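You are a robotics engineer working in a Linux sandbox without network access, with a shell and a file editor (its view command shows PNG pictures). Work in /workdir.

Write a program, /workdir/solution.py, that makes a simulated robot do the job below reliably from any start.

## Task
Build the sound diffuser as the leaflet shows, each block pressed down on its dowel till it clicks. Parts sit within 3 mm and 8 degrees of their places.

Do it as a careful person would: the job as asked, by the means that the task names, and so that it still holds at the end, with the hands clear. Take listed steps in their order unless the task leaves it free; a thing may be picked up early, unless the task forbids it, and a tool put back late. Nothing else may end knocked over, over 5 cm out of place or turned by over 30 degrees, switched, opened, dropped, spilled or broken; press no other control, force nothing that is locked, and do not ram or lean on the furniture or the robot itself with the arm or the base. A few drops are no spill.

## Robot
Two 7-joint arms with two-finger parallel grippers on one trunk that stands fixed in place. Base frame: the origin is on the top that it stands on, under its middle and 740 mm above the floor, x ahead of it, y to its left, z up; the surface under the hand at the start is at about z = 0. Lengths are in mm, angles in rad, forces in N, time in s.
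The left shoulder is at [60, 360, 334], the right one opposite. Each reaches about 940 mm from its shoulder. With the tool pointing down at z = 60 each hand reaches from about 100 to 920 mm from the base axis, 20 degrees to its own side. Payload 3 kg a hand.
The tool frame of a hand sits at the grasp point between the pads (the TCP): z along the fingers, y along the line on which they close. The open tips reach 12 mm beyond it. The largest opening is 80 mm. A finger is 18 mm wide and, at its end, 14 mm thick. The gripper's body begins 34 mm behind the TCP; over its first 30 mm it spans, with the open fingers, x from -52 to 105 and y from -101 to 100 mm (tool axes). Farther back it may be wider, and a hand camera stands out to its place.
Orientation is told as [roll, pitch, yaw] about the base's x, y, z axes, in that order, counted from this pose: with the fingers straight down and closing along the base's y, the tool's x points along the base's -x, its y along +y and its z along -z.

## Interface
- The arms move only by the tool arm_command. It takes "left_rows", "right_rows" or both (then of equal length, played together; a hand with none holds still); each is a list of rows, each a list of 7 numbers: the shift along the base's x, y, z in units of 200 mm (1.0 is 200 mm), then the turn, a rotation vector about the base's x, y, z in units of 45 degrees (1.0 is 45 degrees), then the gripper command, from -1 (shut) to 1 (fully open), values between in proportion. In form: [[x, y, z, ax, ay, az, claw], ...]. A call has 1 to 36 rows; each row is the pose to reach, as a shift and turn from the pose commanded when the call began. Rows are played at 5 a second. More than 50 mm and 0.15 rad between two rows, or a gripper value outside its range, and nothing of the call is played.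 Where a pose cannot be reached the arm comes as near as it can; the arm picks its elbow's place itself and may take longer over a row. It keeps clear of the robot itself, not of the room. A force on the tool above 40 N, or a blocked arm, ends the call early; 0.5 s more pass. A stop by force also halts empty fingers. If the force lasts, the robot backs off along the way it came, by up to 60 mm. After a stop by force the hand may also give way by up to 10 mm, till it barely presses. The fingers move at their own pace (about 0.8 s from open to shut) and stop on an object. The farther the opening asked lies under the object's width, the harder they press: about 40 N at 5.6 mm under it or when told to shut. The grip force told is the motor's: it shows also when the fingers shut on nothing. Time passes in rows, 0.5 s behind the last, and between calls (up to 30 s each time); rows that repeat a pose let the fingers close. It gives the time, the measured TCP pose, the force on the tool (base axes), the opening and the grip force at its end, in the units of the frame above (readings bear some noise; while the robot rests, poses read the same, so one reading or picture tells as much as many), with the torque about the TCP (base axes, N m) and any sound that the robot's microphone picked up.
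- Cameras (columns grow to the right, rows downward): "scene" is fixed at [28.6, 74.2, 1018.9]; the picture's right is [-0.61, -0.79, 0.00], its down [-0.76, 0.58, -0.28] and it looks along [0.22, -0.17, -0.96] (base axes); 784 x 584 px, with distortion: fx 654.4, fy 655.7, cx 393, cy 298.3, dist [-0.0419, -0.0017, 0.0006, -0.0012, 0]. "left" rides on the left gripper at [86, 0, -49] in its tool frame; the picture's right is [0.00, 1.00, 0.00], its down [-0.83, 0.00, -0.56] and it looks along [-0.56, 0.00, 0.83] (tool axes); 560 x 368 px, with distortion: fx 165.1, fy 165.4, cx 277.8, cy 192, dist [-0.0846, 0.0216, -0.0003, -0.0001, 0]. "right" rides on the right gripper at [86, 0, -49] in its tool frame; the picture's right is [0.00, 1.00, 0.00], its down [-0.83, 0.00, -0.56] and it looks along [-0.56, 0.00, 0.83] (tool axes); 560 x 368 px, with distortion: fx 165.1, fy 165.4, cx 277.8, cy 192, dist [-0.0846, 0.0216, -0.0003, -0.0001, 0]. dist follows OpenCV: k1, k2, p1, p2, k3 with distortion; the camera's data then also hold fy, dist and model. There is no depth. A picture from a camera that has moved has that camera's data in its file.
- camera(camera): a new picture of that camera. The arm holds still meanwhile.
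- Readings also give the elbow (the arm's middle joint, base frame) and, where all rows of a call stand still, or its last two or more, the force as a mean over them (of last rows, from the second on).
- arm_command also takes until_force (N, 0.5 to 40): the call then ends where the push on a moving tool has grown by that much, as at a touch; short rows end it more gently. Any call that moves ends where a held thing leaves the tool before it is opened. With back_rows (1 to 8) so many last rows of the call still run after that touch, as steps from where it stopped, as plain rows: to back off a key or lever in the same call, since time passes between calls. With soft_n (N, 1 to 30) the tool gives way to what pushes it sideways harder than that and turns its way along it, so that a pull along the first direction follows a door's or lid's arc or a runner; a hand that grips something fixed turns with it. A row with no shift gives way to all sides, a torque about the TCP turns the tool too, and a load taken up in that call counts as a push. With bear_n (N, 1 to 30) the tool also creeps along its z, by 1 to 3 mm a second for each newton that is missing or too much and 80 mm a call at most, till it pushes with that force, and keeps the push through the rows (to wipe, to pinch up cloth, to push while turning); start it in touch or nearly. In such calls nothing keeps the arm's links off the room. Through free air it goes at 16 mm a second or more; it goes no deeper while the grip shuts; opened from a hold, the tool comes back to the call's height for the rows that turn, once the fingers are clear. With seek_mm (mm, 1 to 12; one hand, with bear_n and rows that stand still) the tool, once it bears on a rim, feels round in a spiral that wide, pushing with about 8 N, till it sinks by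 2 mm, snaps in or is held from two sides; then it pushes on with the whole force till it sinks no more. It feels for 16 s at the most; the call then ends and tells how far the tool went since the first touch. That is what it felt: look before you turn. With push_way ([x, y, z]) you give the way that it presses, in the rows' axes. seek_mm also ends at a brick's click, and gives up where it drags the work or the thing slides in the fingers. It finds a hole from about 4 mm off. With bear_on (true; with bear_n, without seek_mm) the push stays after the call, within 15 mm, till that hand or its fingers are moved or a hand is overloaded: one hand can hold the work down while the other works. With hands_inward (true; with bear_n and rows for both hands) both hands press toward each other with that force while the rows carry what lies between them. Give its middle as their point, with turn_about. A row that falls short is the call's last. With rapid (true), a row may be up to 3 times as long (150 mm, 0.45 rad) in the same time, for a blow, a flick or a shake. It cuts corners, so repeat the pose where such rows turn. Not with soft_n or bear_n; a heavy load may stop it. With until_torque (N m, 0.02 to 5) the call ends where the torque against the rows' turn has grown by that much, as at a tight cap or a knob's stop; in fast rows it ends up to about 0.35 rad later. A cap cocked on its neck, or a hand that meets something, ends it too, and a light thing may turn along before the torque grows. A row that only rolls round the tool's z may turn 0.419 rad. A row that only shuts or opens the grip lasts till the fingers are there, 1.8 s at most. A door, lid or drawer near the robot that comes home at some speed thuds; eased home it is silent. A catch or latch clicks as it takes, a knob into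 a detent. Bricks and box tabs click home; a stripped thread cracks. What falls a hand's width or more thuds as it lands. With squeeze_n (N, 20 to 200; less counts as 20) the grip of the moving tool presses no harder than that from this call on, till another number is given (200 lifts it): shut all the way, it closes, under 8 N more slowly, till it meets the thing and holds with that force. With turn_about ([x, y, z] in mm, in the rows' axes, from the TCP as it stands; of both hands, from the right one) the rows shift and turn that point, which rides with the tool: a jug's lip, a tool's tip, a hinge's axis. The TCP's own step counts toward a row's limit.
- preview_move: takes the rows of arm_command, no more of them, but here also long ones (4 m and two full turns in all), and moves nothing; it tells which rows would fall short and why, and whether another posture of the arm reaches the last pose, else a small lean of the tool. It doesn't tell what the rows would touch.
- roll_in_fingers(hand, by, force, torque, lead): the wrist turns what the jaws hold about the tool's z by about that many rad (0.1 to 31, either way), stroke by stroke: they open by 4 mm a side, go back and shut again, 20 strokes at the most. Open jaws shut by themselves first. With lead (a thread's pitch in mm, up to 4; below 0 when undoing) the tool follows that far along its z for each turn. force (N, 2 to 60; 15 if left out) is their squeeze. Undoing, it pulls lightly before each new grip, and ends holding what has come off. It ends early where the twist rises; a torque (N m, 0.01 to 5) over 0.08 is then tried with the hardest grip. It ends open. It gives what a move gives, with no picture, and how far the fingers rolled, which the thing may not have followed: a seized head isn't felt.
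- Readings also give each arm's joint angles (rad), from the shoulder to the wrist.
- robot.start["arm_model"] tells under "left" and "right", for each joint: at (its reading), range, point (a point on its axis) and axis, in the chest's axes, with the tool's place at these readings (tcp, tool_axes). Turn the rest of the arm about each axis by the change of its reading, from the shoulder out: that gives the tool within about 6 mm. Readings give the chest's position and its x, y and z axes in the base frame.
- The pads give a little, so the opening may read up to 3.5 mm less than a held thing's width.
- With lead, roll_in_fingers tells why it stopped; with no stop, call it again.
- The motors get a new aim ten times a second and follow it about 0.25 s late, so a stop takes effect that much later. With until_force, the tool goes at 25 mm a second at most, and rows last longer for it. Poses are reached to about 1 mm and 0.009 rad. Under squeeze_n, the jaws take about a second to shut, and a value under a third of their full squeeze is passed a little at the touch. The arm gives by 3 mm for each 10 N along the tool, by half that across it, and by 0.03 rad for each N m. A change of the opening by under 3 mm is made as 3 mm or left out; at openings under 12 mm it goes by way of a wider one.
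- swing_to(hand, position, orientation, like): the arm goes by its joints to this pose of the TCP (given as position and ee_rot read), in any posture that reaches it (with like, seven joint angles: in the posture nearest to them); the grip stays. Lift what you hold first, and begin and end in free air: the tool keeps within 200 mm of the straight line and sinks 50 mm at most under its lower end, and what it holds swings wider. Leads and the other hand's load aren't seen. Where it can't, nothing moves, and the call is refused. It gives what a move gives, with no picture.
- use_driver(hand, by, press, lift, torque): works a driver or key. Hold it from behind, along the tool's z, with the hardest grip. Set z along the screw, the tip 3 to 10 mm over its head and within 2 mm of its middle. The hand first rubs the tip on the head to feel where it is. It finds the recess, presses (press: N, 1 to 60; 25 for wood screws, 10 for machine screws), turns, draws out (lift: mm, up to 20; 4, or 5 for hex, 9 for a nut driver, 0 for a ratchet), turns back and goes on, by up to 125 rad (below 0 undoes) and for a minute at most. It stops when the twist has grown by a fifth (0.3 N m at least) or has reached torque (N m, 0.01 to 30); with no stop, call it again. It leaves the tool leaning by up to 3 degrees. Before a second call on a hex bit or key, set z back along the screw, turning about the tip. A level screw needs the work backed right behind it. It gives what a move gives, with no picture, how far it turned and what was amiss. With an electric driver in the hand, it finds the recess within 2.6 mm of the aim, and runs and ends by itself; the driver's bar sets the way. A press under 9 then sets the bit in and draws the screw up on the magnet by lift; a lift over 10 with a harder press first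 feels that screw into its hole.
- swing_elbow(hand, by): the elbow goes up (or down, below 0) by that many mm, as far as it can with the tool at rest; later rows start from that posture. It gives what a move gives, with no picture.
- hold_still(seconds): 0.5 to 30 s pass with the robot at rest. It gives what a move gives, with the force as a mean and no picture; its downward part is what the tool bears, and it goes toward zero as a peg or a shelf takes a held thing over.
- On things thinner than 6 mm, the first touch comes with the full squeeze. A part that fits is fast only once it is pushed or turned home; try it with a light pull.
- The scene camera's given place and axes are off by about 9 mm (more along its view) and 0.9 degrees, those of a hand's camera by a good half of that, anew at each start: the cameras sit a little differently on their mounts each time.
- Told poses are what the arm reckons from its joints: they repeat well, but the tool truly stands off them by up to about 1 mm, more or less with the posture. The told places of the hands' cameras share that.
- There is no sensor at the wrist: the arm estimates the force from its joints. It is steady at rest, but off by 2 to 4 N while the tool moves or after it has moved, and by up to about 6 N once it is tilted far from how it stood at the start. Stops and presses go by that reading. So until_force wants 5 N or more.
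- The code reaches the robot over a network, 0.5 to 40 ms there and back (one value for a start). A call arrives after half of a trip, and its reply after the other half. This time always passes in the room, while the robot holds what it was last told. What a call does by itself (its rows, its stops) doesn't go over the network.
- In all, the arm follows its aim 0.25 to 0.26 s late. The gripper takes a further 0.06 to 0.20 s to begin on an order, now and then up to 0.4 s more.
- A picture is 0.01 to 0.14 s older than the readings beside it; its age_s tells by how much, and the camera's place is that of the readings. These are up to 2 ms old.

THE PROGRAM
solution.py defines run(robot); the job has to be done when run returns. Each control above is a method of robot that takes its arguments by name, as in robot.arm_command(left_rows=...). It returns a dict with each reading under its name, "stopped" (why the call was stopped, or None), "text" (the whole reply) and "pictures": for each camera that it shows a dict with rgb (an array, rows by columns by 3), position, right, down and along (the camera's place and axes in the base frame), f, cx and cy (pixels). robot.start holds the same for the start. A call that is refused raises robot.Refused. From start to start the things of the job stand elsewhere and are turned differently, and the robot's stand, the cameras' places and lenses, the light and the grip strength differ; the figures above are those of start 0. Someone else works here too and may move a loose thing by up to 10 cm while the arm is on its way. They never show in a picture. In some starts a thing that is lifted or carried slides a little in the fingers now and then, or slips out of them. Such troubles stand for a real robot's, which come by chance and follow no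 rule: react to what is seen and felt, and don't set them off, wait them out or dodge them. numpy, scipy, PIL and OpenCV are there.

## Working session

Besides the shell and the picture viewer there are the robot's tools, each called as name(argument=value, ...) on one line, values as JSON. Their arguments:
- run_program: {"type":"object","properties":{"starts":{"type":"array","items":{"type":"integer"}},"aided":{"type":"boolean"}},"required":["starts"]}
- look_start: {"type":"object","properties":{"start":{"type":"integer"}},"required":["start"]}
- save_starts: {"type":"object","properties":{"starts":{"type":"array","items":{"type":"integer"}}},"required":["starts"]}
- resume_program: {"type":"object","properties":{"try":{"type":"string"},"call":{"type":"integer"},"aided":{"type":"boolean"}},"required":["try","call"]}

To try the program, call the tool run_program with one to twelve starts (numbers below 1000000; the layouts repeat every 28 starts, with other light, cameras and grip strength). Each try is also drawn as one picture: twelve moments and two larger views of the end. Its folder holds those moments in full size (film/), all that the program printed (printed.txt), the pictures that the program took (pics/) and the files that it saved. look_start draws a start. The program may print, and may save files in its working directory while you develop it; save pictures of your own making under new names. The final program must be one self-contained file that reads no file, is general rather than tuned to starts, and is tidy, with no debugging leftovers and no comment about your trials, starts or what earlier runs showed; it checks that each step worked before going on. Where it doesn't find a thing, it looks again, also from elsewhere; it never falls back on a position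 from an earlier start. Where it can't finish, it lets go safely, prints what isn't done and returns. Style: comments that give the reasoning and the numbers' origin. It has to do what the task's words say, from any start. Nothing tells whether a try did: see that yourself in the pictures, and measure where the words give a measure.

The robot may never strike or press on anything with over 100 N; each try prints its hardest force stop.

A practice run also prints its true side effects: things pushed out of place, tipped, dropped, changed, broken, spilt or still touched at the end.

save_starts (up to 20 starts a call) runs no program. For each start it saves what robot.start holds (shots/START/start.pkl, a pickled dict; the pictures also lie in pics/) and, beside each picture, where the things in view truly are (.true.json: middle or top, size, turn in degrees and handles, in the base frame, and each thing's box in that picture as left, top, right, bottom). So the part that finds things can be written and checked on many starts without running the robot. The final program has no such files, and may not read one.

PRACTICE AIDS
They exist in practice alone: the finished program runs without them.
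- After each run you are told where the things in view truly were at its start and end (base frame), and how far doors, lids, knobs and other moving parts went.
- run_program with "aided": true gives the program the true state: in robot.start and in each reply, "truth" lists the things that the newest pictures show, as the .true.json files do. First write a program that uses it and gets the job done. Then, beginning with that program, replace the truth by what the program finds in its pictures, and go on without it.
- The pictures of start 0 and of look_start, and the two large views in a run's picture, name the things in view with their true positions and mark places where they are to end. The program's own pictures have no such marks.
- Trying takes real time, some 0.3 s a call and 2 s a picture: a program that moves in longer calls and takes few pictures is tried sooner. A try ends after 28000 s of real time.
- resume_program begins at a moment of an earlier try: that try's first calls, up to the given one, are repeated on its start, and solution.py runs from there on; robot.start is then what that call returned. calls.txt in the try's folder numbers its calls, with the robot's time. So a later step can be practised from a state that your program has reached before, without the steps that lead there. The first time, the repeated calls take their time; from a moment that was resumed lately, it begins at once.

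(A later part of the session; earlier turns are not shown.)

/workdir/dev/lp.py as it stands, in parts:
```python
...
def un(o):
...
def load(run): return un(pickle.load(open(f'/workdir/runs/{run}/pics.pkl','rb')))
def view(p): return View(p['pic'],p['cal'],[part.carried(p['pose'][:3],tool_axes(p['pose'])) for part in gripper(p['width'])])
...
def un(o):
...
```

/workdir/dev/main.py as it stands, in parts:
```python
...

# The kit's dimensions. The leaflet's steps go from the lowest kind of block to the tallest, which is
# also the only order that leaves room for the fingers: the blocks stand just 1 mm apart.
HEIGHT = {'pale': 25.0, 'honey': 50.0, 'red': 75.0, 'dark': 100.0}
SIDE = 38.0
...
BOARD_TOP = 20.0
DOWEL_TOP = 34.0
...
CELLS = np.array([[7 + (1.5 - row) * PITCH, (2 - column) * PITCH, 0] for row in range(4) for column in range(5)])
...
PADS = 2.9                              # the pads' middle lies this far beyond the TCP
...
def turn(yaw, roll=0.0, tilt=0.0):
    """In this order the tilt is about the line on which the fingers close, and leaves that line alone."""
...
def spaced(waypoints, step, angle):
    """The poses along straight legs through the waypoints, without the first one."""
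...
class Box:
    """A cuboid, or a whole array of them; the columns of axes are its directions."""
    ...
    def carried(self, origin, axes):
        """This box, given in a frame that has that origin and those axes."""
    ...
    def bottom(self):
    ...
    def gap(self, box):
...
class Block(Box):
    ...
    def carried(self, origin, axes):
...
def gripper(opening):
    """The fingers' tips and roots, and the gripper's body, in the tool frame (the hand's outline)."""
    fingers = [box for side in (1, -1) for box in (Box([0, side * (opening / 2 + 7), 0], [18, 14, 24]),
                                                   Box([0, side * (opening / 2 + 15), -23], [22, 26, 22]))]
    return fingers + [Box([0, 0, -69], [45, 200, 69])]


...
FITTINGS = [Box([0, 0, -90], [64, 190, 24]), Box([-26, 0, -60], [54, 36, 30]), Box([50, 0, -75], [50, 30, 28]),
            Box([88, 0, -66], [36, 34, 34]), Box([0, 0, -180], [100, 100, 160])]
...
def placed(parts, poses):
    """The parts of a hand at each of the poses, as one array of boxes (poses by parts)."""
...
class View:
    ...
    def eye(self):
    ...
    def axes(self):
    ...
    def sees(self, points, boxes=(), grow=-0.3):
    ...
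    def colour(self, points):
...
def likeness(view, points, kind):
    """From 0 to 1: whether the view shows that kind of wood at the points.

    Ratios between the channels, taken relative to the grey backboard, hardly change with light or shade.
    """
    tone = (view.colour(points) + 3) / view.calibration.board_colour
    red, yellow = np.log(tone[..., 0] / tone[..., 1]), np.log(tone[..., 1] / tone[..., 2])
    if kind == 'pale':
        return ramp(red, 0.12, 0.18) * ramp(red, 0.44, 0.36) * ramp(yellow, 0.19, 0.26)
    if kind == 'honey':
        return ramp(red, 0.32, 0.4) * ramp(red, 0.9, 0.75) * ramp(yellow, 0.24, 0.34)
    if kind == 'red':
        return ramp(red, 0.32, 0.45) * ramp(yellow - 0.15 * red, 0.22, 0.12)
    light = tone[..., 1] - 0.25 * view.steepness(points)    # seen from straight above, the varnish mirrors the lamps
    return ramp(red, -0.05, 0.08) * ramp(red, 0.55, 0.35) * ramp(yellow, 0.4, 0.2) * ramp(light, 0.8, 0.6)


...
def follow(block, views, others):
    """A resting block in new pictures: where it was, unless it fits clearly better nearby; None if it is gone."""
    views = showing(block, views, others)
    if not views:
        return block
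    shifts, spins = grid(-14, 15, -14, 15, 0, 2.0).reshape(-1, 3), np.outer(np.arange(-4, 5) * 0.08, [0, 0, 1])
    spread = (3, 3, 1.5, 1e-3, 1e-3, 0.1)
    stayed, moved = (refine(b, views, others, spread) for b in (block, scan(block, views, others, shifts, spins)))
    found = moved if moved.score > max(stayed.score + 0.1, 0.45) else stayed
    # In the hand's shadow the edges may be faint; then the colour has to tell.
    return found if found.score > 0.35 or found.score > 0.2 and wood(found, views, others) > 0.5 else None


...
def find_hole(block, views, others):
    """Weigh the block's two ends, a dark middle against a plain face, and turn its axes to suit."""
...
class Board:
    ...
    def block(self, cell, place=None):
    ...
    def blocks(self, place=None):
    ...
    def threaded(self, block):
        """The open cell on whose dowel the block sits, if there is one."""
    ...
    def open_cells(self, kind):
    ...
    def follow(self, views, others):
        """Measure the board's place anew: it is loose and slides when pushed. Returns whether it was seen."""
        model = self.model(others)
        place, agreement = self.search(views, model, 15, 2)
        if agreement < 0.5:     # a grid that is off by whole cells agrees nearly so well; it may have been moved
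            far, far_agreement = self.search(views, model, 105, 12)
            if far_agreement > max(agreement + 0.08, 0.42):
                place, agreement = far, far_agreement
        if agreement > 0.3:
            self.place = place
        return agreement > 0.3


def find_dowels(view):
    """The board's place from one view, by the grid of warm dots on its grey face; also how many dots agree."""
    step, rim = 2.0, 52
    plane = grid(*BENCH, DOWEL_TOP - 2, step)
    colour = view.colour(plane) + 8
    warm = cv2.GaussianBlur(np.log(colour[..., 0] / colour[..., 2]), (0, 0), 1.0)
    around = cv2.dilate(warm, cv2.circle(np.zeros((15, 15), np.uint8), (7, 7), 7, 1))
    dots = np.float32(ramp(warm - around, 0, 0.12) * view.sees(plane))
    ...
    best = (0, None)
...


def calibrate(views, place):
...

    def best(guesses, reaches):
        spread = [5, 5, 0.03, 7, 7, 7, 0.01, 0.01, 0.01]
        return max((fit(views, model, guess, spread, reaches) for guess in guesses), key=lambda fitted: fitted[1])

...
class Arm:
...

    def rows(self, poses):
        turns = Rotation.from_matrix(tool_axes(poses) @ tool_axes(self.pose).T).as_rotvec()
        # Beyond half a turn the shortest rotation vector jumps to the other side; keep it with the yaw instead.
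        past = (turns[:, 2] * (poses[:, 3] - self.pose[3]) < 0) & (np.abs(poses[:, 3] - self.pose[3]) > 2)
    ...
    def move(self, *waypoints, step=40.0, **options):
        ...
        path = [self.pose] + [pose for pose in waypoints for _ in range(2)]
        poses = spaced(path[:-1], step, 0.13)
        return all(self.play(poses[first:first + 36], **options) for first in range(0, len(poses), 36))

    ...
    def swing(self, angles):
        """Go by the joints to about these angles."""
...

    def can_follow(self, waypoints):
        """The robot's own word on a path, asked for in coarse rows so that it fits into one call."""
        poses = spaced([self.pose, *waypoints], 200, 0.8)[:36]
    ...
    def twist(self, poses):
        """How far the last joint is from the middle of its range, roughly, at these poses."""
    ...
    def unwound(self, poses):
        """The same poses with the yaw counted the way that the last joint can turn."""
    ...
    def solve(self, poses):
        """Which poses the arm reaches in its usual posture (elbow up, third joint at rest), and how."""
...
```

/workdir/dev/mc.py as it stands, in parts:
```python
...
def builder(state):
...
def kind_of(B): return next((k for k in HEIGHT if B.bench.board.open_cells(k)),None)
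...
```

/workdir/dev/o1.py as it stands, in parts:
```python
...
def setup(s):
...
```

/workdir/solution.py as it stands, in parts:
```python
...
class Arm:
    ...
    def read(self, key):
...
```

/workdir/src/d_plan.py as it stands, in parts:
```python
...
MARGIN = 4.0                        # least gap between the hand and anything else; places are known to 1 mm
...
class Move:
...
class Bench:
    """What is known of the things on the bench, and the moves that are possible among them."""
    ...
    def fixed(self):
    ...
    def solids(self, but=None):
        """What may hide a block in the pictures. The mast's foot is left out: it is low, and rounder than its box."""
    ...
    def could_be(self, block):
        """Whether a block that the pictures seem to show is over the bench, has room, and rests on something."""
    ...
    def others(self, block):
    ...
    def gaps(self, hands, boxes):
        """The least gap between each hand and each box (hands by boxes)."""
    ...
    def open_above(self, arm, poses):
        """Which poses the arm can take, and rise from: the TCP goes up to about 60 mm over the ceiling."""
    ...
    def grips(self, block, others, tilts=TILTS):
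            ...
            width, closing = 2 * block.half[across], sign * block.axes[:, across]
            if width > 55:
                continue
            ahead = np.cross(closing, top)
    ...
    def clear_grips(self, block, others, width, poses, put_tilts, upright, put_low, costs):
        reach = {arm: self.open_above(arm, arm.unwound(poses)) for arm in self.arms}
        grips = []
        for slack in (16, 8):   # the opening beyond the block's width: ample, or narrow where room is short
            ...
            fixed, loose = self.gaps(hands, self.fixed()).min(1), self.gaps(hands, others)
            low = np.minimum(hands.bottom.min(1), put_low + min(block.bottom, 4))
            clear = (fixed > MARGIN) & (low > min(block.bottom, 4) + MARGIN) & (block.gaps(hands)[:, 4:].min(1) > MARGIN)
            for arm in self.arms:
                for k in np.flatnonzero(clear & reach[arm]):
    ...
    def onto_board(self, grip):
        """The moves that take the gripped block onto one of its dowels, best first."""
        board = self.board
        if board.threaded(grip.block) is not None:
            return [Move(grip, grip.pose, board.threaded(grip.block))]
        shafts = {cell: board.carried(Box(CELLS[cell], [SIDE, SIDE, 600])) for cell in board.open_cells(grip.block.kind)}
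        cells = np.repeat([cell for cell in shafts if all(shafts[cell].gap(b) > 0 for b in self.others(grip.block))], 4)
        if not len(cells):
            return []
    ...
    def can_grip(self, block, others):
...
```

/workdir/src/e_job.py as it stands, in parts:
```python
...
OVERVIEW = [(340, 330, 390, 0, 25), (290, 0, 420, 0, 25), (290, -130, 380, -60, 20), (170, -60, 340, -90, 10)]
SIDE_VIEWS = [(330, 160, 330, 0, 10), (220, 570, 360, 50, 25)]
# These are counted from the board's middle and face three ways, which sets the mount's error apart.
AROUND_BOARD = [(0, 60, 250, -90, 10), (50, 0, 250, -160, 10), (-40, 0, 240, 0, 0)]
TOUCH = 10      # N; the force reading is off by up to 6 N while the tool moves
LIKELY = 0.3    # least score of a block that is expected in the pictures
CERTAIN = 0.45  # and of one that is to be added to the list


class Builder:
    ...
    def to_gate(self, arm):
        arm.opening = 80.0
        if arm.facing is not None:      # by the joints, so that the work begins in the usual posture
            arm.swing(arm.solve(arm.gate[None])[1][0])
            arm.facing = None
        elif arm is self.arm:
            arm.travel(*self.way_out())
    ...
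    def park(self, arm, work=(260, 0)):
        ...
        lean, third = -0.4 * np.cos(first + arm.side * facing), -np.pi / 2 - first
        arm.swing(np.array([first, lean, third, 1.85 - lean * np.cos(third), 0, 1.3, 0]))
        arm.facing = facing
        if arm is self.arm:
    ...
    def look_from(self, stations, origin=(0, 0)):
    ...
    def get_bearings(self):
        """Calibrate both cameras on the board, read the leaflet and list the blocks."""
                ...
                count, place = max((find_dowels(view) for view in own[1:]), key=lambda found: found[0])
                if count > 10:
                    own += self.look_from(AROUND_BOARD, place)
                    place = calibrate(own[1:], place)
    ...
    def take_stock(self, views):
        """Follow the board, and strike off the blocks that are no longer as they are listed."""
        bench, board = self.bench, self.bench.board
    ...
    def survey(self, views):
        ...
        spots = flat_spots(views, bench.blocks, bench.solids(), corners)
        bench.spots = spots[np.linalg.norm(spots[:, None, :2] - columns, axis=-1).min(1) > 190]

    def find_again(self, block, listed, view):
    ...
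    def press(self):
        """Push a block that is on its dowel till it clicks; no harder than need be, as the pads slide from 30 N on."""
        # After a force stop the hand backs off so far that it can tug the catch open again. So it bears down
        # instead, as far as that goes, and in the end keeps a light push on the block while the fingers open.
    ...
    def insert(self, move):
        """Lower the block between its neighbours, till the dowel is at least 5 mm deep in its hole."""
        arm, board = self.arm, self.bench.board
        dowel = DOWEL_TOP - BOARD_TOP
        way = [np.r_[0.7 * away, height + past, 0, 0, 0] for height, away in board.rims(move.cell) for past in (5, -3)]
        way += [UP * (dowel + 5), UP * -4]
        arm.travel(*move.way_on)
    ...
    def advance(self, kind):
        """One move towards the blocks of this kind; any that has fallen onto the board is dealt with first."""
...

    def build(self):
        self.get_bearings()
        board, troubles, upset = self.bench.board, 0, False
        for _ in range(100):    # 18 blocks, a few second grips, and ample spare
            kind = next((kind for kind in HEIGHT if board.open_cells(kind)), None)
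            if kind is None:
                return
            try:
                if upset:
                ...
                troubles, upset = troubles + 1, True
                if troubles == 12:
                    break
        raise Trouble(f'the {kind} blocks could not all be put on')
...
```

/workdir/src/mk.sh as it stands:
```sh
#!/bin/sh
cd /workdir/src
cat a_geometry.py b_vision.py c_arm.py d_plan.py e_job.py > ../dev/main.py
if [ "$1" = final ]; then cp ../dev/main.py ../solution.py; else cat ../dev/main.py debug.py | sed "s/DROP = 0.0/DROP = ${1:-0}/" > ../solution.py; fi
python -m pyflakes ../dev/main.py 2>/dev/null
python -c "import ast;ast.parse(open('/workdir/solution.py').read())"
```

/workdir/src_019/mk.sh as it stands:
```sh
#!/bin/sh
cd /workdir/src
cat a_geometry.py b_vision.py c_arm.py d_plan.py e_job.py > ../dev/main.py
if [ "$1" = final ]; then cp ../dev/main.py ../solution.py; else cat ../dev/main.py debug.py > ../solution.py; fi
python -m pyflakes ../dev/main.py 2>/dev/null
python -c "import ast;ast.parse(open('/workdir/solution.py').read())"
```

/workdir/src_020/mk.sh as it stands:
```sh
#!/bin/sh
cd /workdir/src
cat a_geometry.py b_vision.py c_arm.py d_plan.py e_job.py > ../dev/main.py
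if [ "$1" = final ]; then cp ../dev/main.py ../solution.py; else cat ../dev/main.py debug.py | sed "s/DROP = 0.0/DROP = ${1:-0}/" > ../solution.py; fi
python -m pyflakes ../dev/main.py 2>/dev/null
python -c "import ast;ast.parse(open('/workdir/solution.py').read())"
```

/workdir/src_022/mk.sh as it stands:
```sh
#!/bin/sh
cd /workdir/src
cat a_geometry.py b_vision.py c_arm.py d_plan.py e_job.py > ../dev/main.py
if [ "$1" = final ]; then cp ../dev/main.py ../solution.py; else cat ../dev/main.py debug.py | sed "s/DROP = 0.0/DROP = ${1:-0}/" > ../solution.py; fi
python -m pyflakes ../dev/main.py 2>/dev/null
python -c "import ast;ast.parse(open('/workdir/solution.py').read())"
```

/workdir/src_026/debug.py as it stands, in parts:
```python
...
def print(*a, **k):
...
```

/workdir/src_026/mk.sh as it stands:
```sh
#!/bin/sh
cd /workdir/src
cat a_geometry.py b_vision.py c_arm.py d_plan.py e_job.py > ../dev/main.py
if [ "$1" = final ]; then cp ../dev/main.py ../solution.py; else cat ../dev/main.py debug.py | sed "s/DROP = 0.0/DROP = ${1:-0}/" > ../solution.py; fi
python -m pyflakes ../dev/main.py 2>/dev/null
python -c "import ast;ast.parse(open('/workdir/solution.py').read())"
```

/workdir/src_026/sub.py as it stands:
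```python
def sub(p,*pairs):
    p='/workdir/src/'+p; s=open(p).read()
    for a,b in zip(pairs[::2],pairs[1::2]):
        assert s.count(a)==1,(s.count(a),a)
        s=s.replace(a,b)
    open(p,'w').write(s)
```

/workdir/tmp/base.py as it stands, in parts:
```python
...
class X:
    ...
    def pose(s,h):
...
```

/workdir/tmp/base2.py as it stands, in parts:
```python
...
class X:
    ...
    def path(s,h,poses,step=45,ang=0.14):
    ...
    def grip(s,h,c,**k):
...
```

```bash
cd /workdir/dev; cat > /tmp/q3.py <<'E'
import os; os.chdir('/workdir/dev'); import sys; sys.path.insert(0,'.')
from lp import *
import lp, copy, time
from mc import builder, kind_of
P=load('026_start33'); p=P[140]
C=lp.un(pickle.load(open('/workdir/runs/026_start33/calls.pkl','rb')))
B=builder((p['board'],p['leaflet'],p['blocks'],P[160]['spots'])); b=B.bench
views=[view(q) for q in P[132:136]]
B.take_stock(views); print([(x.kind,x.centre.round(1)) for x in b.blocks])
f=C[1]['found']; print(b.could_be(f), min(box.gap(f) for box in b.solids()))
find_hole(f,[view(q) for q in P[132:140]],b.solids()); print('sure',f.sure,f.axes[:,2])
b.blocks.append(f); t=time.time()
try:
    while kind_of(B): B.advance(kind_of(B))
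except Trouble as e: print('STUCK',e)
print(*B.txt,time.time()-t)
for c in C:
    g=c['found']
    if g.score>.4 and g.centre[0]<300: print(g.centre,g.score,b.could_be(g))
E
timeout 550 python /tmp/q3.py 2>&1 | head -40
```

```text
[('dark', array([ 360.3, -326.1,   52.6])), ('dark', array([361.9, 271.4,  54.1])), ('dark', array([ 361.2, -401.4,   52. ])), ('dark', array([365.5, 195.4,  54.2])), ('dark', array([365.6, 120.7,  54. ]))]
True -0.4941209462755012
sure 0.0 [ 1.  -0.  -0.3]
Lr(421,260)30>(500,160)15L Lr(500,160)-30>(260,172)60 Rr(260,172)-15 Rd(365,120)0 Rd(365,195)0 Rd(360,-326)15 Rd(361,-401)15 Ld(361,271)0 18.347702980041504
[-78.5 187.5 106.8] 0.41086235263651966 False
[-77.9 187.6 107. ] 0.4106344007272927 False
[-79.3 146.9 106.4] 0.47137095492385944 False
[-121.7  155.6   25.7] 0.4059522026512135 False
[-115.2  117.2   33.4] 0.40846660017768105 False
[-170.3   66.9   20.9] 0.4235759234936662 False
[-170.3   66.9   20.5] 0.4234436542761244 False
[-170.3   66.9   20.7] 0.42410063660453134 False
[-112.1  117.    32.2] 0.4670096783464607 False
[-153.2  211.5   60.6] 0.4241643127352123 False
[-103.7  116.4   43.1] 0.4665553779120871 False
[-46.6 139.2 178.7] 0.40298111683576643 False
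[-114.4  154.8   34.4] 0.4353430280544057 False
[-164.1  148.9  100.9] 0.4292431494812813 False
[-172.5  185.1   20.9] 0.4494349994466738 False
[-172.4  106.5   19. ] 0.4390834733565181 False
[-172.6  106.6   17.6] 0.4375664084000138 False
[-115.7  153.5   33.2] 0.41518348907476704 False
[-116.3  153.5   32.4] 0.41370426725272236 False
[-44.   94.5 166.1] 0.40416110256180876 False
[-63.2 119.6 181.8] 0.40995842005081484 False
[-106.3  116.5   39.8] 0.48364886626902803 False
[-46.  128.5 184.7] 0.40648180955936875 False
[-26.5 112.7 178.5] 0.40222252552245075 False
[-47.6 143.5 170.2] 0.4056681382679931 False
```

```bash
cd /workdir/src; awk 'length>120{print FILENAME":"FNR": "length": "$0}' a_geometry.py b_vision.py c_arm.py d_plan.py e_job.py; python -m pyflakes ../dev/main.py; python -m pycodestyle --version; grep -n -i -E "trial|start [0-9]|earlier run|debug|TODO|test" ../dev/main.py
```

```text
b_vision.py:278: 125:         return tuple(np.moveaxis(np.clip(np.rint((points - corner) / step), 0, np.array(vote.shape) - 1).astype(int), -1, 0))
b_vision.py:370: 125:         return [self.carried(Box(CELLS[cell] + [0, 0, 14], [4, 4, 28])) for kind in HEIGHT for cell in self.open_cells(kind)]
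b_vision.py:404: 128:             return moved, ways @ axes.T, [block.carried([0, 0, lift], np.eye(3)) for block in self.blocks(numbers[:3])] + others
b_vision.py:552: 122:     weights = [view.sees(points) * ((view.eye - foot) @ axes[:, 2] / np.linalg.norm(points - view.eye, axis=-1) ** 3) ** 2
b_vision.py:554: 122:     image = sum(w[..., None] * view.colour(points) for view, w in zip(views, weights)) / (sum(weights)[..., None] + 1e-20)
c_arm.py:37: 123:         rows = np.c_[(poses[:, :3] - self.pose[:3]) / 200, turns / (np.pi / 4), np.full(len(poses), self.opening / 40 - 1)]
d_plan.py:136: 122:         costs = np.abs(aside) + height / radius / 2 + np.abs(arm.twist(poses)) / 3 + np.abs(poses[:, 3] - arm.pose[3]) / 6
d_plan.py:164: 131:                 dip = placed(gripper(width) + FITTINGS, np.array([[0, 0, PADS * np.cos(tilt + by), 0, 0, tilt + by]])).bottom.min()
d_plan.py:166: 131:                     tcp = block.centre + top * (block.half[up] - depth) + ahead * shift + PADS * turn(yaw, roll, tilt + lean)[:, 2]
d_plan.py:181: 121:             clear = (fixed > MARGIN) & (low > min(block.bottom, 4) + MARGIN) & (block.gaps(hands)[:, 4:].min(1) > MARGIN)
d_plan.py:207: 121:         shafts = {cell: board.carried(Box(CELLS[cell], [SIDE, SIDE, 600])) for cell in board.open_cells(grip.block.kind)}
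d_plan.py:245: 121:             costs = np.abs(grip.arm.twist(poses)) + np.abs(poses[:, 3] - grip.pose[3]) / 2 + np.maximum(0, 15 - gaps) / 2
d_plan.py:300: 125:         stuck = [block for block in blocks if block.top - block.bottom < 60 and not self.can_grip(block, self.others(block))]
d_plan.py:317: 125:         for leave, enter in ((0, 0), (0, 270), (270, 0), (270, 270), (0, 370), (370, 0), (370, 270), (270, 370), (370, 370)):
e_job.py:90: 122:             pose = np.array([origin[0] + x, origin[1] + arm.side * y, z, arm.side * np.radians(yaw), 0, np.radians(tilt)])
e_job.py:123: 128:             views += self.look_from([(x, y, 330, yaw, 25) for x, y, yaw in ((300, 0, -90), (300, -150, -120), (330, 100, -60))])
e_job.py:540: 128:         print('Not done:', ', '.join(f'{design[cell]} block in row {cell // 5 + 1}, column {cell % 5 + 1}' for cell in lacking))
112:        """How far each of an array of boxes is from this one, by the separating axis test."""
813:        # Beyond half a turn the shortest rotation vector jumps to the other side; keep it with the yaw instead.
python3.13: No module named pyflakes
python3.13: No module named pycodestyle
```

```bash
cd /workdir/src; cp ../dev/main.py /tmp/main_before.py; python - <<'E'
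from sub import sub
sub('a_geometry.py',
'''# The kit's dimensions. The leaflet's steps go from the lowest kind of block to the tallest, which is
# also the only order that leaves room for the fingers: the blocks stand just 1 mm apart.
''','''# The kit's dimensions, as measured on its parts. The leaflet's steps go from the lowest kind of block to the
# tallest, which is also the only order that leaves room for the fingers: the blocks stand just 1 mm apart.
''',
'''    """The fingers' tips and roots, and the gripper's body, in the tool frame (the hand's outline)."""''',
'''    """The fingers' tips and roots, and the gripper's body, in the tool frame; sizes from the hand's outline."""''')
sub('b_vision.py',
'''        return tuple(np.moveaxis(np.clip(np.rint((points - corner) / step), 0, np.array(vote.shape) - 1).astype(int), -1, 0))
''','''        indices = np.clip(np.rint((points - corner) / step), 0, np.array(vote.shape) - 1).astype(int)
        return tuple(np.moveaxis(indices, -1, 0))
''',
'''        return [self.carried(Box(CELLS[cell] + [0, 0, 14], [4, 4, 28])) for kind in HEIGHT for cell in self.open_cells(kind)]
''','''        return [self.carried(Box(CELLS[cell] + [0, 0, 14], [4, 4, 28]))
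                for kind in HEIGHT for cell in self.open_cells(kind)]
''',
'''            return moved, ways @ axes.T, [block.carried([0, 0, lift], np.eye(3)) for block in self.blocks(numbers[:3])] + others
''','''            seated = [block.carried([0, 0, lift], np.eye(3)) for block in self.blocks(numbers[:3])]
            return moved, ways @ axes.T, seated + others
''',
'''    weights = [view.sees(points) * ((view.eye - foot) @ axes[:, 2] / np.linalg.norm(points - view.eye, axis=-1) ** 3) ** 2
               for view in views]
    image = sum(w[..., None] * view.colour(points) for view, w in zip(views, weights)) / (sum(weights)[..., None] + 1e-20)
    image = np.float32(np.log(image + 3))
''','''    pixels = [(view.eye - foot) @ axes[:, 2] / np.linalg.norm(points - view.eye, axis=-1) ** 3 for view in views]
    weights = [(view.sees(points) * density ** 2)[..., None] for view, density in zip(views, pixels)]
    image = sum(weight * view.colour(points) for view, weight in zip(views, weights)) / (sum(weights) + 1e-20)
    image = np.float32(np.log(image + 3))
''',
'''    Ratios between the channels, taken relative to the grey backboard, hardly change with light or shade.
''','''    Ratios between the channels, taken relative to the grey backboard, hardly change with light or shade. The
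    bounds enclose each wood's measured tint, and fade out towards those of the other woods and of the trays.
''',
'''    """A resting block in new pictures: where it was, unless it fits clearly better nearby; None if it is gone."""
''','''    """A resting block in new pictures: where it was, unless it fits clearly better nearby; None if it is gone.

    In plain view a block scores 0.6 to 0.9; stray edges in an empty place give about 0.2.
    """
''',
'''        if agreement < 0.5:     # a grid that is off by whole cells agrees nearly so well; it may have been moved
''','''        # The right place agrees by 0.6 to 0.8, a grid that is off by whole cells by up to 0.5. Then the board may
        # have been moved, which is by 10 cm at most.
        if agreement < 0.5:
''',
'''    """The board's place from one view, by the grid of warm dots on its grey face; also how many dots agree."""
    step, rim = 2.0, 52
''','''    """How many dots agree, and the board's place, from the grid of warm dots on its grey face in one view."""
    step, rim = 2.0, 52     # the rim, in steps, is wider than the grid's half diagonal of 102 mm
''',
'''    def best(guesses, reaches):
        spread = [5, 5, 0.03, 7, 7, 7, 0.01, 0.01, 0.01]
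''','''    def best(guesses, reaches):
        spread = [5, 5, 0.03, 7, 7, 7, 0.01, 0.01, 0.01]    # a hand's camera sits off by some 5 mm and 0.01 rad
''')
sub('c_arm.py',
'''    def rows(self, poses):
''','''    def rows(self, poses):
        """The rows of arm_command for these poses: in units of 200 mm and 45 degrees, and 80 mm from shut to open."""
''',
'''        rows = np.c_[(poses[:, :3] - self.pose[:3]) / 200, turns / (np.pi / 4), np.full(len(poses), self.opening / 40 - 1)]
''','''        claw = np.full(len(poses), self.opening / 40 - 1)
        rows = np.c_[(poses[:, :3] - self.pose[:3]) / 200, turns / (np.pi / 4), claw]
''',
'''        poses = spaced(path[:-1], step, 0.13)
''','''        poses = spaced(path[:-1], step, 0.13)   # a row may go 50 mm and 0.15 rad, and a call may have 36 rows
''',
'''    def can_follow(self, waypoints):
''','''    def swing_to_gate(self):
        """Go there by the joints, which brings the arm into its usual posture."""
        self.swing(self.solve(self.gate[None])[1][0])
        self.facing = None

    def can_follow(self, waypoints):
''')
sub('d_plan.py',
'''        costs = np.abs(aside) + height / radius / 2 + np.abs(arm.twist(poses)) / 3 + np.abs(poses[:, 3] - arm.pose[3]) / 6
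''','''        costs = np.abs(aside) + height / radius / 2     # a low view shows the sides best; and turning takes time
        costs += np.abs(arm.twist(poses)) / 3 + np.abs(poses[:, 3] - arm.pose[3]) / 6
''',
'''                dip = placed(gripper(width) + FITTINGS, np.array([[0, 0, PADS * np.cos(tilt + by), 0, 0, tilt + by]])).bottom.min()
                for shift, depth in itertools.product(shifts, (9, 3)):
                    tcp = block.centre + top * (block.half[up] - depth) + ahead * shift + PADS * turn(yaw, roll, tilt + lean)[:, 2]
''','''                put_pose = np.array([[0, 0, PADS * np.cos(tilt + by), 0, 0, tilt + by]])
                dip = placed(gripper(width) + FITTINGS, put_pose).bottom.min()    # of the hand, from the pads' middle
                for shift, depth in itertools.product(shifts, (9, 3)):
                    pads = block.centre + top * (block.half[up] - depth) + ahead * shift
                    tcp = pads + PADS * turn(yaw, roll, tilt + lean)[:, 2]
''',
'''            if width > 55:
''','''            if width > 55:      # of the 80 mm, the rest is needed to get round the block
''',
'''        reach = {arm: self.open_above(arm, arm.unwound(poses)) for arm in self.arms}
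''','''        """The grips at those of the poses that an arm reaches, clear of the bench and of all that is fixed."""
        reach = {arm: self.open_above(arm, arm.unwound(poses)) for arm in self.arms}
        ground = min(block.bottom, 4)   # the bench, or a tray's floor
''',
'''            low = np.minimum(hands.bottom.min(1), put_low + min(block.bottom, 4))
            clear = (fixed > MARGIN) & (low > min(block.bottom, 4) + MARGIN) & (block.gaps(hands)[:, 4:].min(1) > MARGIN)
''','''            low = np.minimum(hands.bottom.min(1), put_low + ground)
            clear = (fixed > MARGIN) & (low > ground + MARGIN) & (block.gaps(hands)[:, 4:].min(1) > MARGIN)
''',
'''        board = self.board
        if board.threaded(grip.block) is not None:
            return [Move(grip, grip.pose, board.threaded(grip.block))]
        shafts = {cell: board.carried(Box(CELLS[cell], [SIDE, SIDE, 600])) for cell in board.open_cells(grip.block.kind)}
        cells = np.repeat([cell for cell in shafts if all(shafts[cell].gap(b) > 0 for b in self.others(grip.block))], 4)
''','''        board, block = self.board, grip.block
        if board.threaded(block) is not None:
            return [Move(grip, grip.pose, board.threaded(block))]
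        shafts = {cell: board.carried(Box(CELLS[cell], [SIDE, SIDE, 600])) for cell in board.open_cells(block.kind)}
        cells = np.repeat([cell for cell in shafts if all(shafts[cell].gap(b) > 0 for b in self.others(block))], 4)
''',
'''            costs = np.abs(grip.arm.twist(poses)) + np.abs(poses[:, 3] - grip.pose[3]) / 2 + np.maximum(0, 15 - gaps) / 2
''','''            costs = np.abs(grip.arm.twist(poses)) + (np.abs(poses[:, 3] - grip.pose[3]) + np.maximum(0, 15 - gaps)) / 2
''',
'''        stuck = [block for block in blocks if block.top - block.bottom < 60 and not self.can_grip(block, self.others(block))]
''','''        low = [block for block in blocks if block.top - block.bottom < 60]      # a taller one would topple
        stuck = [block for block in low if not self.can_grip(block, self.others(block))]
''',
'''        for leave, enter in ((0, 0), (0, 270), (270, 0), (270, 270), (0, 370), (370, 0), (370, 270), (270, 370), (370, 370)):
''','''        # The x at which the bow leaves and enters, if it does: 270 mm clears the columns, 370 mm with any tilt.
        for leave, enter in sorted(itertools.product((0, 270, 370), repeat=2), key=lambda pair: (max(pair), sum(pair))):
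''')
sub('e_job.py',
'''SIDE_VIEWS = [(330, 160, 330, 0, 10), (220, 570, 360, 50, 25)]
''','''SIDE_VIEWS = [(330, 160, 330, 0, 10), (220, 570, 360, 50, 25)]
LEAFLET_VIEWS = [(300, 0, 330, -90, 25), (300, -150, 330, -120, 25), (330, 100, 330, -60, 25)]
''',
'''            views += self.look_from([(x, y, 330, yaw, 25) for x, y, yaw in ((300, 0, -90), (300, -150, -120), (330, 100, -60))])
''','''            views += self.look_from(LEAFLET_VIEWS)
''',
'''LIKELY = 0.3    # least score of a block that is expected in the pictures
CERTAIN = 0.45  # and of one that is to be added to the list
''','''LIKELY = 0.3    # least score of a block that is expected in the pictures, where the hand may shade it
CERTAIN = 0.45  # and of one that is to be added to the list: between stray edges (0.2) and plain view (0.6 and up)
''',
'''        if arm.facing is not None:      # by the joints, so that the work begins in the usual posture
            arm.swing(arm.solve(arm.gate[None])[1][0])
            arm.facing = None
''','''        if arm.facing is not None:
            arm.swing_to_gate()
''',
'''        arm.swing(np.array([first, lean, third, 1.85 - lean * np.cos(third), 0, 1.3, 0]))
''','''        parked = np.array([first, lean, third, 1.85 - lean * np.cos(third), 0, 1.3, 0])
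        try:
            arm.swing(parked)
        except self.robot.Refused:      # not every posture has a way there
            arm.swing_to_gate()
            arm.swing(parked)
''',
'''            pose = np.array([origin[0] + x, origin[1] + arm.side * y, z, arm.side * np.radians(yaw), 0, np.radians(tilt)])
''','''            pose = np.r_[origin[0] + x, origin[1] + arm.side * y, z, np.radians([arm.side * yaw, 0, tilt])]
''',
'''                if count > 10:
''','''                if count > 10:      # more than half of the dowels
''',
'''        """Follow the board, and strike off the blocks that are no longer as they are listed."""''',
'''        """Follow the board and the blocks; one that has moved by more than a nudge may lie otherwise now."""''',
'''        bench.spots = spots[np.linalg.norm(spots[:, None, :2] - columns, axis=-1).min(1) > 190]
''','''        # Within 190 mm of a column the hand has no room to turn.
        bench.spots = spots[np.linalg.norm(spots[:, None, :2] - columns, axis=-1).min(1) > 190]
''',
'''        """Push a block that is on its dowel till it clicks; no harder than need be, as the pads slide from 30 N on."""
''','''        """Push a block that is on its dowel till it clicks. That takes 20 to 27 N; the pads slide from 30 N on."""
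''',
'''        dowel = DOWEL_TOP - BOARD_TOP
''','''        dowel = DOWEL_TOP - BOARD_TOP
        # The gap is only 1 mm, so the block passes each neighbour's top 0.7 mm farther from it than its seat is.
''',
'''    def build(self):
        self.get_bearings()
''','''    def build(self):
        try:
            self.get_bearings()
        except Exception as trouble:
            print(f'{trouble}; looking again')
            self.bench = Bench(self.arms)
            self.get_bearings()
''',
'''                if troubles == 12:
''','''                if troubles == 12:          # in a row, without a block seated in between
''',
'''        print('Not done:', ', '.join(f'{design[cell]} block in row {cell // 5 + 1}, column {cell % 5 + 1}' for cell in lacking))
''','''        names = [f'{design[cell]} block in row {cell // 5 + 1}, column {cell % 5 + 1}' for cell in lacking]
        print(f'Not done: {"; ".join(names)}.')
''')
E
./mk.sh 0; awk 'length>120{print FILENAME":"FNR": "length": "$0}' a_geometry.py b_vision.py c_arm.py d_plan.py e_job.py; python -c "
import itertools
print(sorted(itertools.product((0, 270, 370), repeat=2), key=lambda pair: (max(pair), sum(pair))))"; grep -h "^  search 15" ../runs/026*/trace.txt | awk '{print $(NF-1)}' | sort -n | awk '{a[NR]=$1} END{print a[1],a[int(NR*.01)],a[int(NR*.05)],a[int(NR*.5)],a[int(NR*.95)],a[NR]}'; grep -h "^  follow" ../runs/026*/trace.txt | grep -o "score [0-9.]*" | awk '{print $2}' | sort -n | awk '{a[NR]=$1} END{print a[1],a[int(NR*.01)],a[int(NR*.05)],a[int(NR*.5)],a[int(NR*.95)],a[NR]}'
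```

```text
[(0, 0), (0, 270), (270, 0), (270, 270), (0, 370), (370, 0), (270, 370), (370, 270), (370, 370)]
0.31 0.38 0.45 0.61 0.74 0.85
0.27 0.50 0.58 0.74 0.87 0.98
```

```bash
cd /workdir/src; python - <<'E'
from sub import sub
sub('b_vision.py','''        # The right place agrees by 0.6 to 0.8, a grid that is off by whole cells by up to 0.5. Then the board may
        # have been moved, which is by 10 cm at most.
''','''        # A grid that is off by whole cells agrees by up to 0.5, too. So below that the board may have been moved,
        # which is by 10 cm at most.
''')
E
./mk.sh 0; mkdir -p /tmp/old; cp /tmp/main_before.py /tmp/old/main.py; cat > /tmp/q4.py <<'E'
import os,sys; os.chdir('/workdir/dev'); sys.path.insert(0,'.')
if sys.argv[1]=='old': sys.path.insert(0,'/tmp/old')
from mc import *
import main; print(main.__file__)
for s in (3,9,20):
    B,views=setup(s)
    B=builder((B.bench.board,B.bench.leaflet,B.bench.blocks,B.bench.spots))
    try:
        while kind_of(B): B.advance(kind_of(B))
    except Trouble as e: print('STUCK',e)
    print(*B.txt)
E
(python /tmp/q4.py old > /tmp/o_old.txt 2>&1 & python /tmp/q4.py new > /tmp/o_new.txt 2>&1; wait); cat /tmp/o_old.txt; diff /tmp/o_old.txt /tmp/o_new.txt
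```

```text
/tmp/old/main.py
3 True True True  18 err 2.2 minscore 0.61 0.71 0.65 0.57 sure [0.4] 1.5 299 [14.7  8.5 19.6]
Rp(210,269)0 Rp(225,182)0 Lp(209,-250)0 Lr(284,-326)0>(464,220)0 Lp(209,-326)-15>(92,-116)-15 Lp(92,-116)0 Rh(46,144)0>(524,-368)0L Rh(524,-368)-30>(524,-368)60 Rh(524,-368)-15 Lh(285,-250)0 Rh(285,269)0 Rh(285,194)15 Lr(285,-401)0>(548,280)0 Lh(209,-401)-15 Lr(464,220)0 Lr(548,280)0 Lr(285,119)0 Lr(359,-251)0 Ld(360,193)0 Ld(360,268)0 Ld(360,119)0 Ld(359,-326)0 Ld(360,-401)-15
9 True True True  18 err 1.6 minscore 0.65 0.70 0.63 0.58 sure [0.9] 1.4 254 [14.4  8.1 19.1]
Rp(211,195)0 Rp(137,204)0 Lp(211,-249)0 Lr(285,-325)0>(464,-248)0 Lp(210,-324)-15>(523,-332)-15 Rp(523,-332)0 Rh(101,122)0>(512,-344)0L Rh(512,-344)-30>(524,-332)60 Rh(524,-332)0 Lh(286,-249)0 Rh(286,270)0 Rh(285,195)0 Lr(286,-400)0>(248,-260)0 Lh(211,-399)-15 Lr(286,120)0 Lr(248,-260)0 Lr(360,-249)0 Lr(464,-248)0 Ld(360,194)0 Ld(360,270)0 Ld(360,120)0 Ld(360,-325)0 Ld(361,-400)-15
20 True True True  18 err 2.3 minscore 0.67 0.75 0.67 0.56 sure [0.3] 1.4 319 [14.4  9.8 19.4]
Lp(209,-250)0 Rp(141,154)0 Rp(140,231)-15 Lr(284,-325)0>(464,244)0 Lp(209,-326)-15>(104,-104)-15 Lp(104,-104)0 Rh(200,178)0>(116,100)0L Rh(116,100)-30>(512,-344)60 Rh(512,-344)0 Lh(284,-250)0 Rh(284,269)0 Rh(284,194)15 Lr(284,-401)0>(548,304)0 Lh(209,-401)-15 Lr(464,244)0 Lr(548,304)0 Lr(285,119)0 Lr(359,-250)0 Ld(359,194)0 Ld(360,269)0 Ld(359,119)0 Ld(359,-326)0 Ld(360,-401)-15
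1,2c1,2
< /tmp/old/main.py
< 3 True True True  18 err 2.2 minscore 0.61 0.71 0.65 0.57 sure [0.4] 1.5 299 [14.7  8.5 19.6]
---
> /workdir/dev/main.py
> 3 True True True  18 err 2.2 minscore 0.61 0.71 0.65 0.57 sure [0.4] 1.5 299 [15.   8.2 18.1]
4c4
< 9 True True True  18 err 1.6 minscore 0.65 0.70 0.63 0.58 sure [0.9] 1.4 254 [14.4  8.1 19.1]
---
> 9 True True True  18 err 1.6 minscore 0.65 0.70 0.63 0.58 sure [0.9] 1.4 254 [13.9  7.6 19.3]
6c6
< 20 True True True  18 err 2.3 minscore 0.67 0.75 0.67 0.56 sure [0.3] 1.4 319 [14.4  9.8 19.4]
---
> 20 True True True  18 err 2.3 minscore 0.67 0.75 0.67 0.56 sure [0.3] 1.4 319 [14.9  9.  19.5]
```

```bash
cd /workdir/src; ./mk.sh final; cp -r /workdir/src /workdir/src_027; cd ..; python - <<'E'
import symtable,builtins,ast
src=open('solution.py').read(); t=symtable.symtable(src,'s','exec'); G={s.get_name() for s in t.get_symbols() if s.is_assigned() or s.is_imported() or s.is_namespace()}
used=set()
def walk(t):
    for s in t.get_symbols():
        if s.is_global() and s.is_referenced():
            used.add(s.get_name())
            if s.get_name() not in G and not hasattr(builtins,s.get_name()): print('undefined',s.get_name(),t.get_name())
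        if t.get_type()=='function' and s.is_local() and s.is_assigned() and not s.is_referenced() and s.get_name()!='_' and not any(s.get_name() in c.get_identifiers() for c in t.get_children()): print('unused local',s.get_name(),t.get_name())
    for c in t.get_children(): walk(c)
walk(t); print('unused globals',G-used)
tree=ast.parse(src); attrs={n.attr for n in ast.walk(tree) if isinstance(n,ast.Attribute)}
print('unused methods',[f.name for c in tree.body if isinstance(c,ast.ClassDef) for f in c.body if isinstance(f,ast.FunctionDef) and f.name not in attrs and f.name[0]!='_'])
E
grep -n -E "open\(|pickle|truth|import " solution.py; wc -l solution.py
```

```text
undefined self top
unused local inside sees
unused local eye sees
unused local points fit
unused local ways fit
unused local boxes fit
unused local moved misses
unused local outline showing
unused local boxes search
unused local enough calibrate
unused local roughs read_leaflet
unused local layer genexpr
unused local pose look
unused local good viewpoints
unused local clear viewpoints
unused local plain moves
unused local distance drags
unused local dowels suits_dowels
unused local design run
unused globals {'run'}
unused methods []
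11:import itertools
12:from dataclasses import dataclass, field
14:import cv2
15:import numpy as np
16:from scipy import ndimage
17:from scipy.spatial.transform import Rotation
1832 solution.py
```

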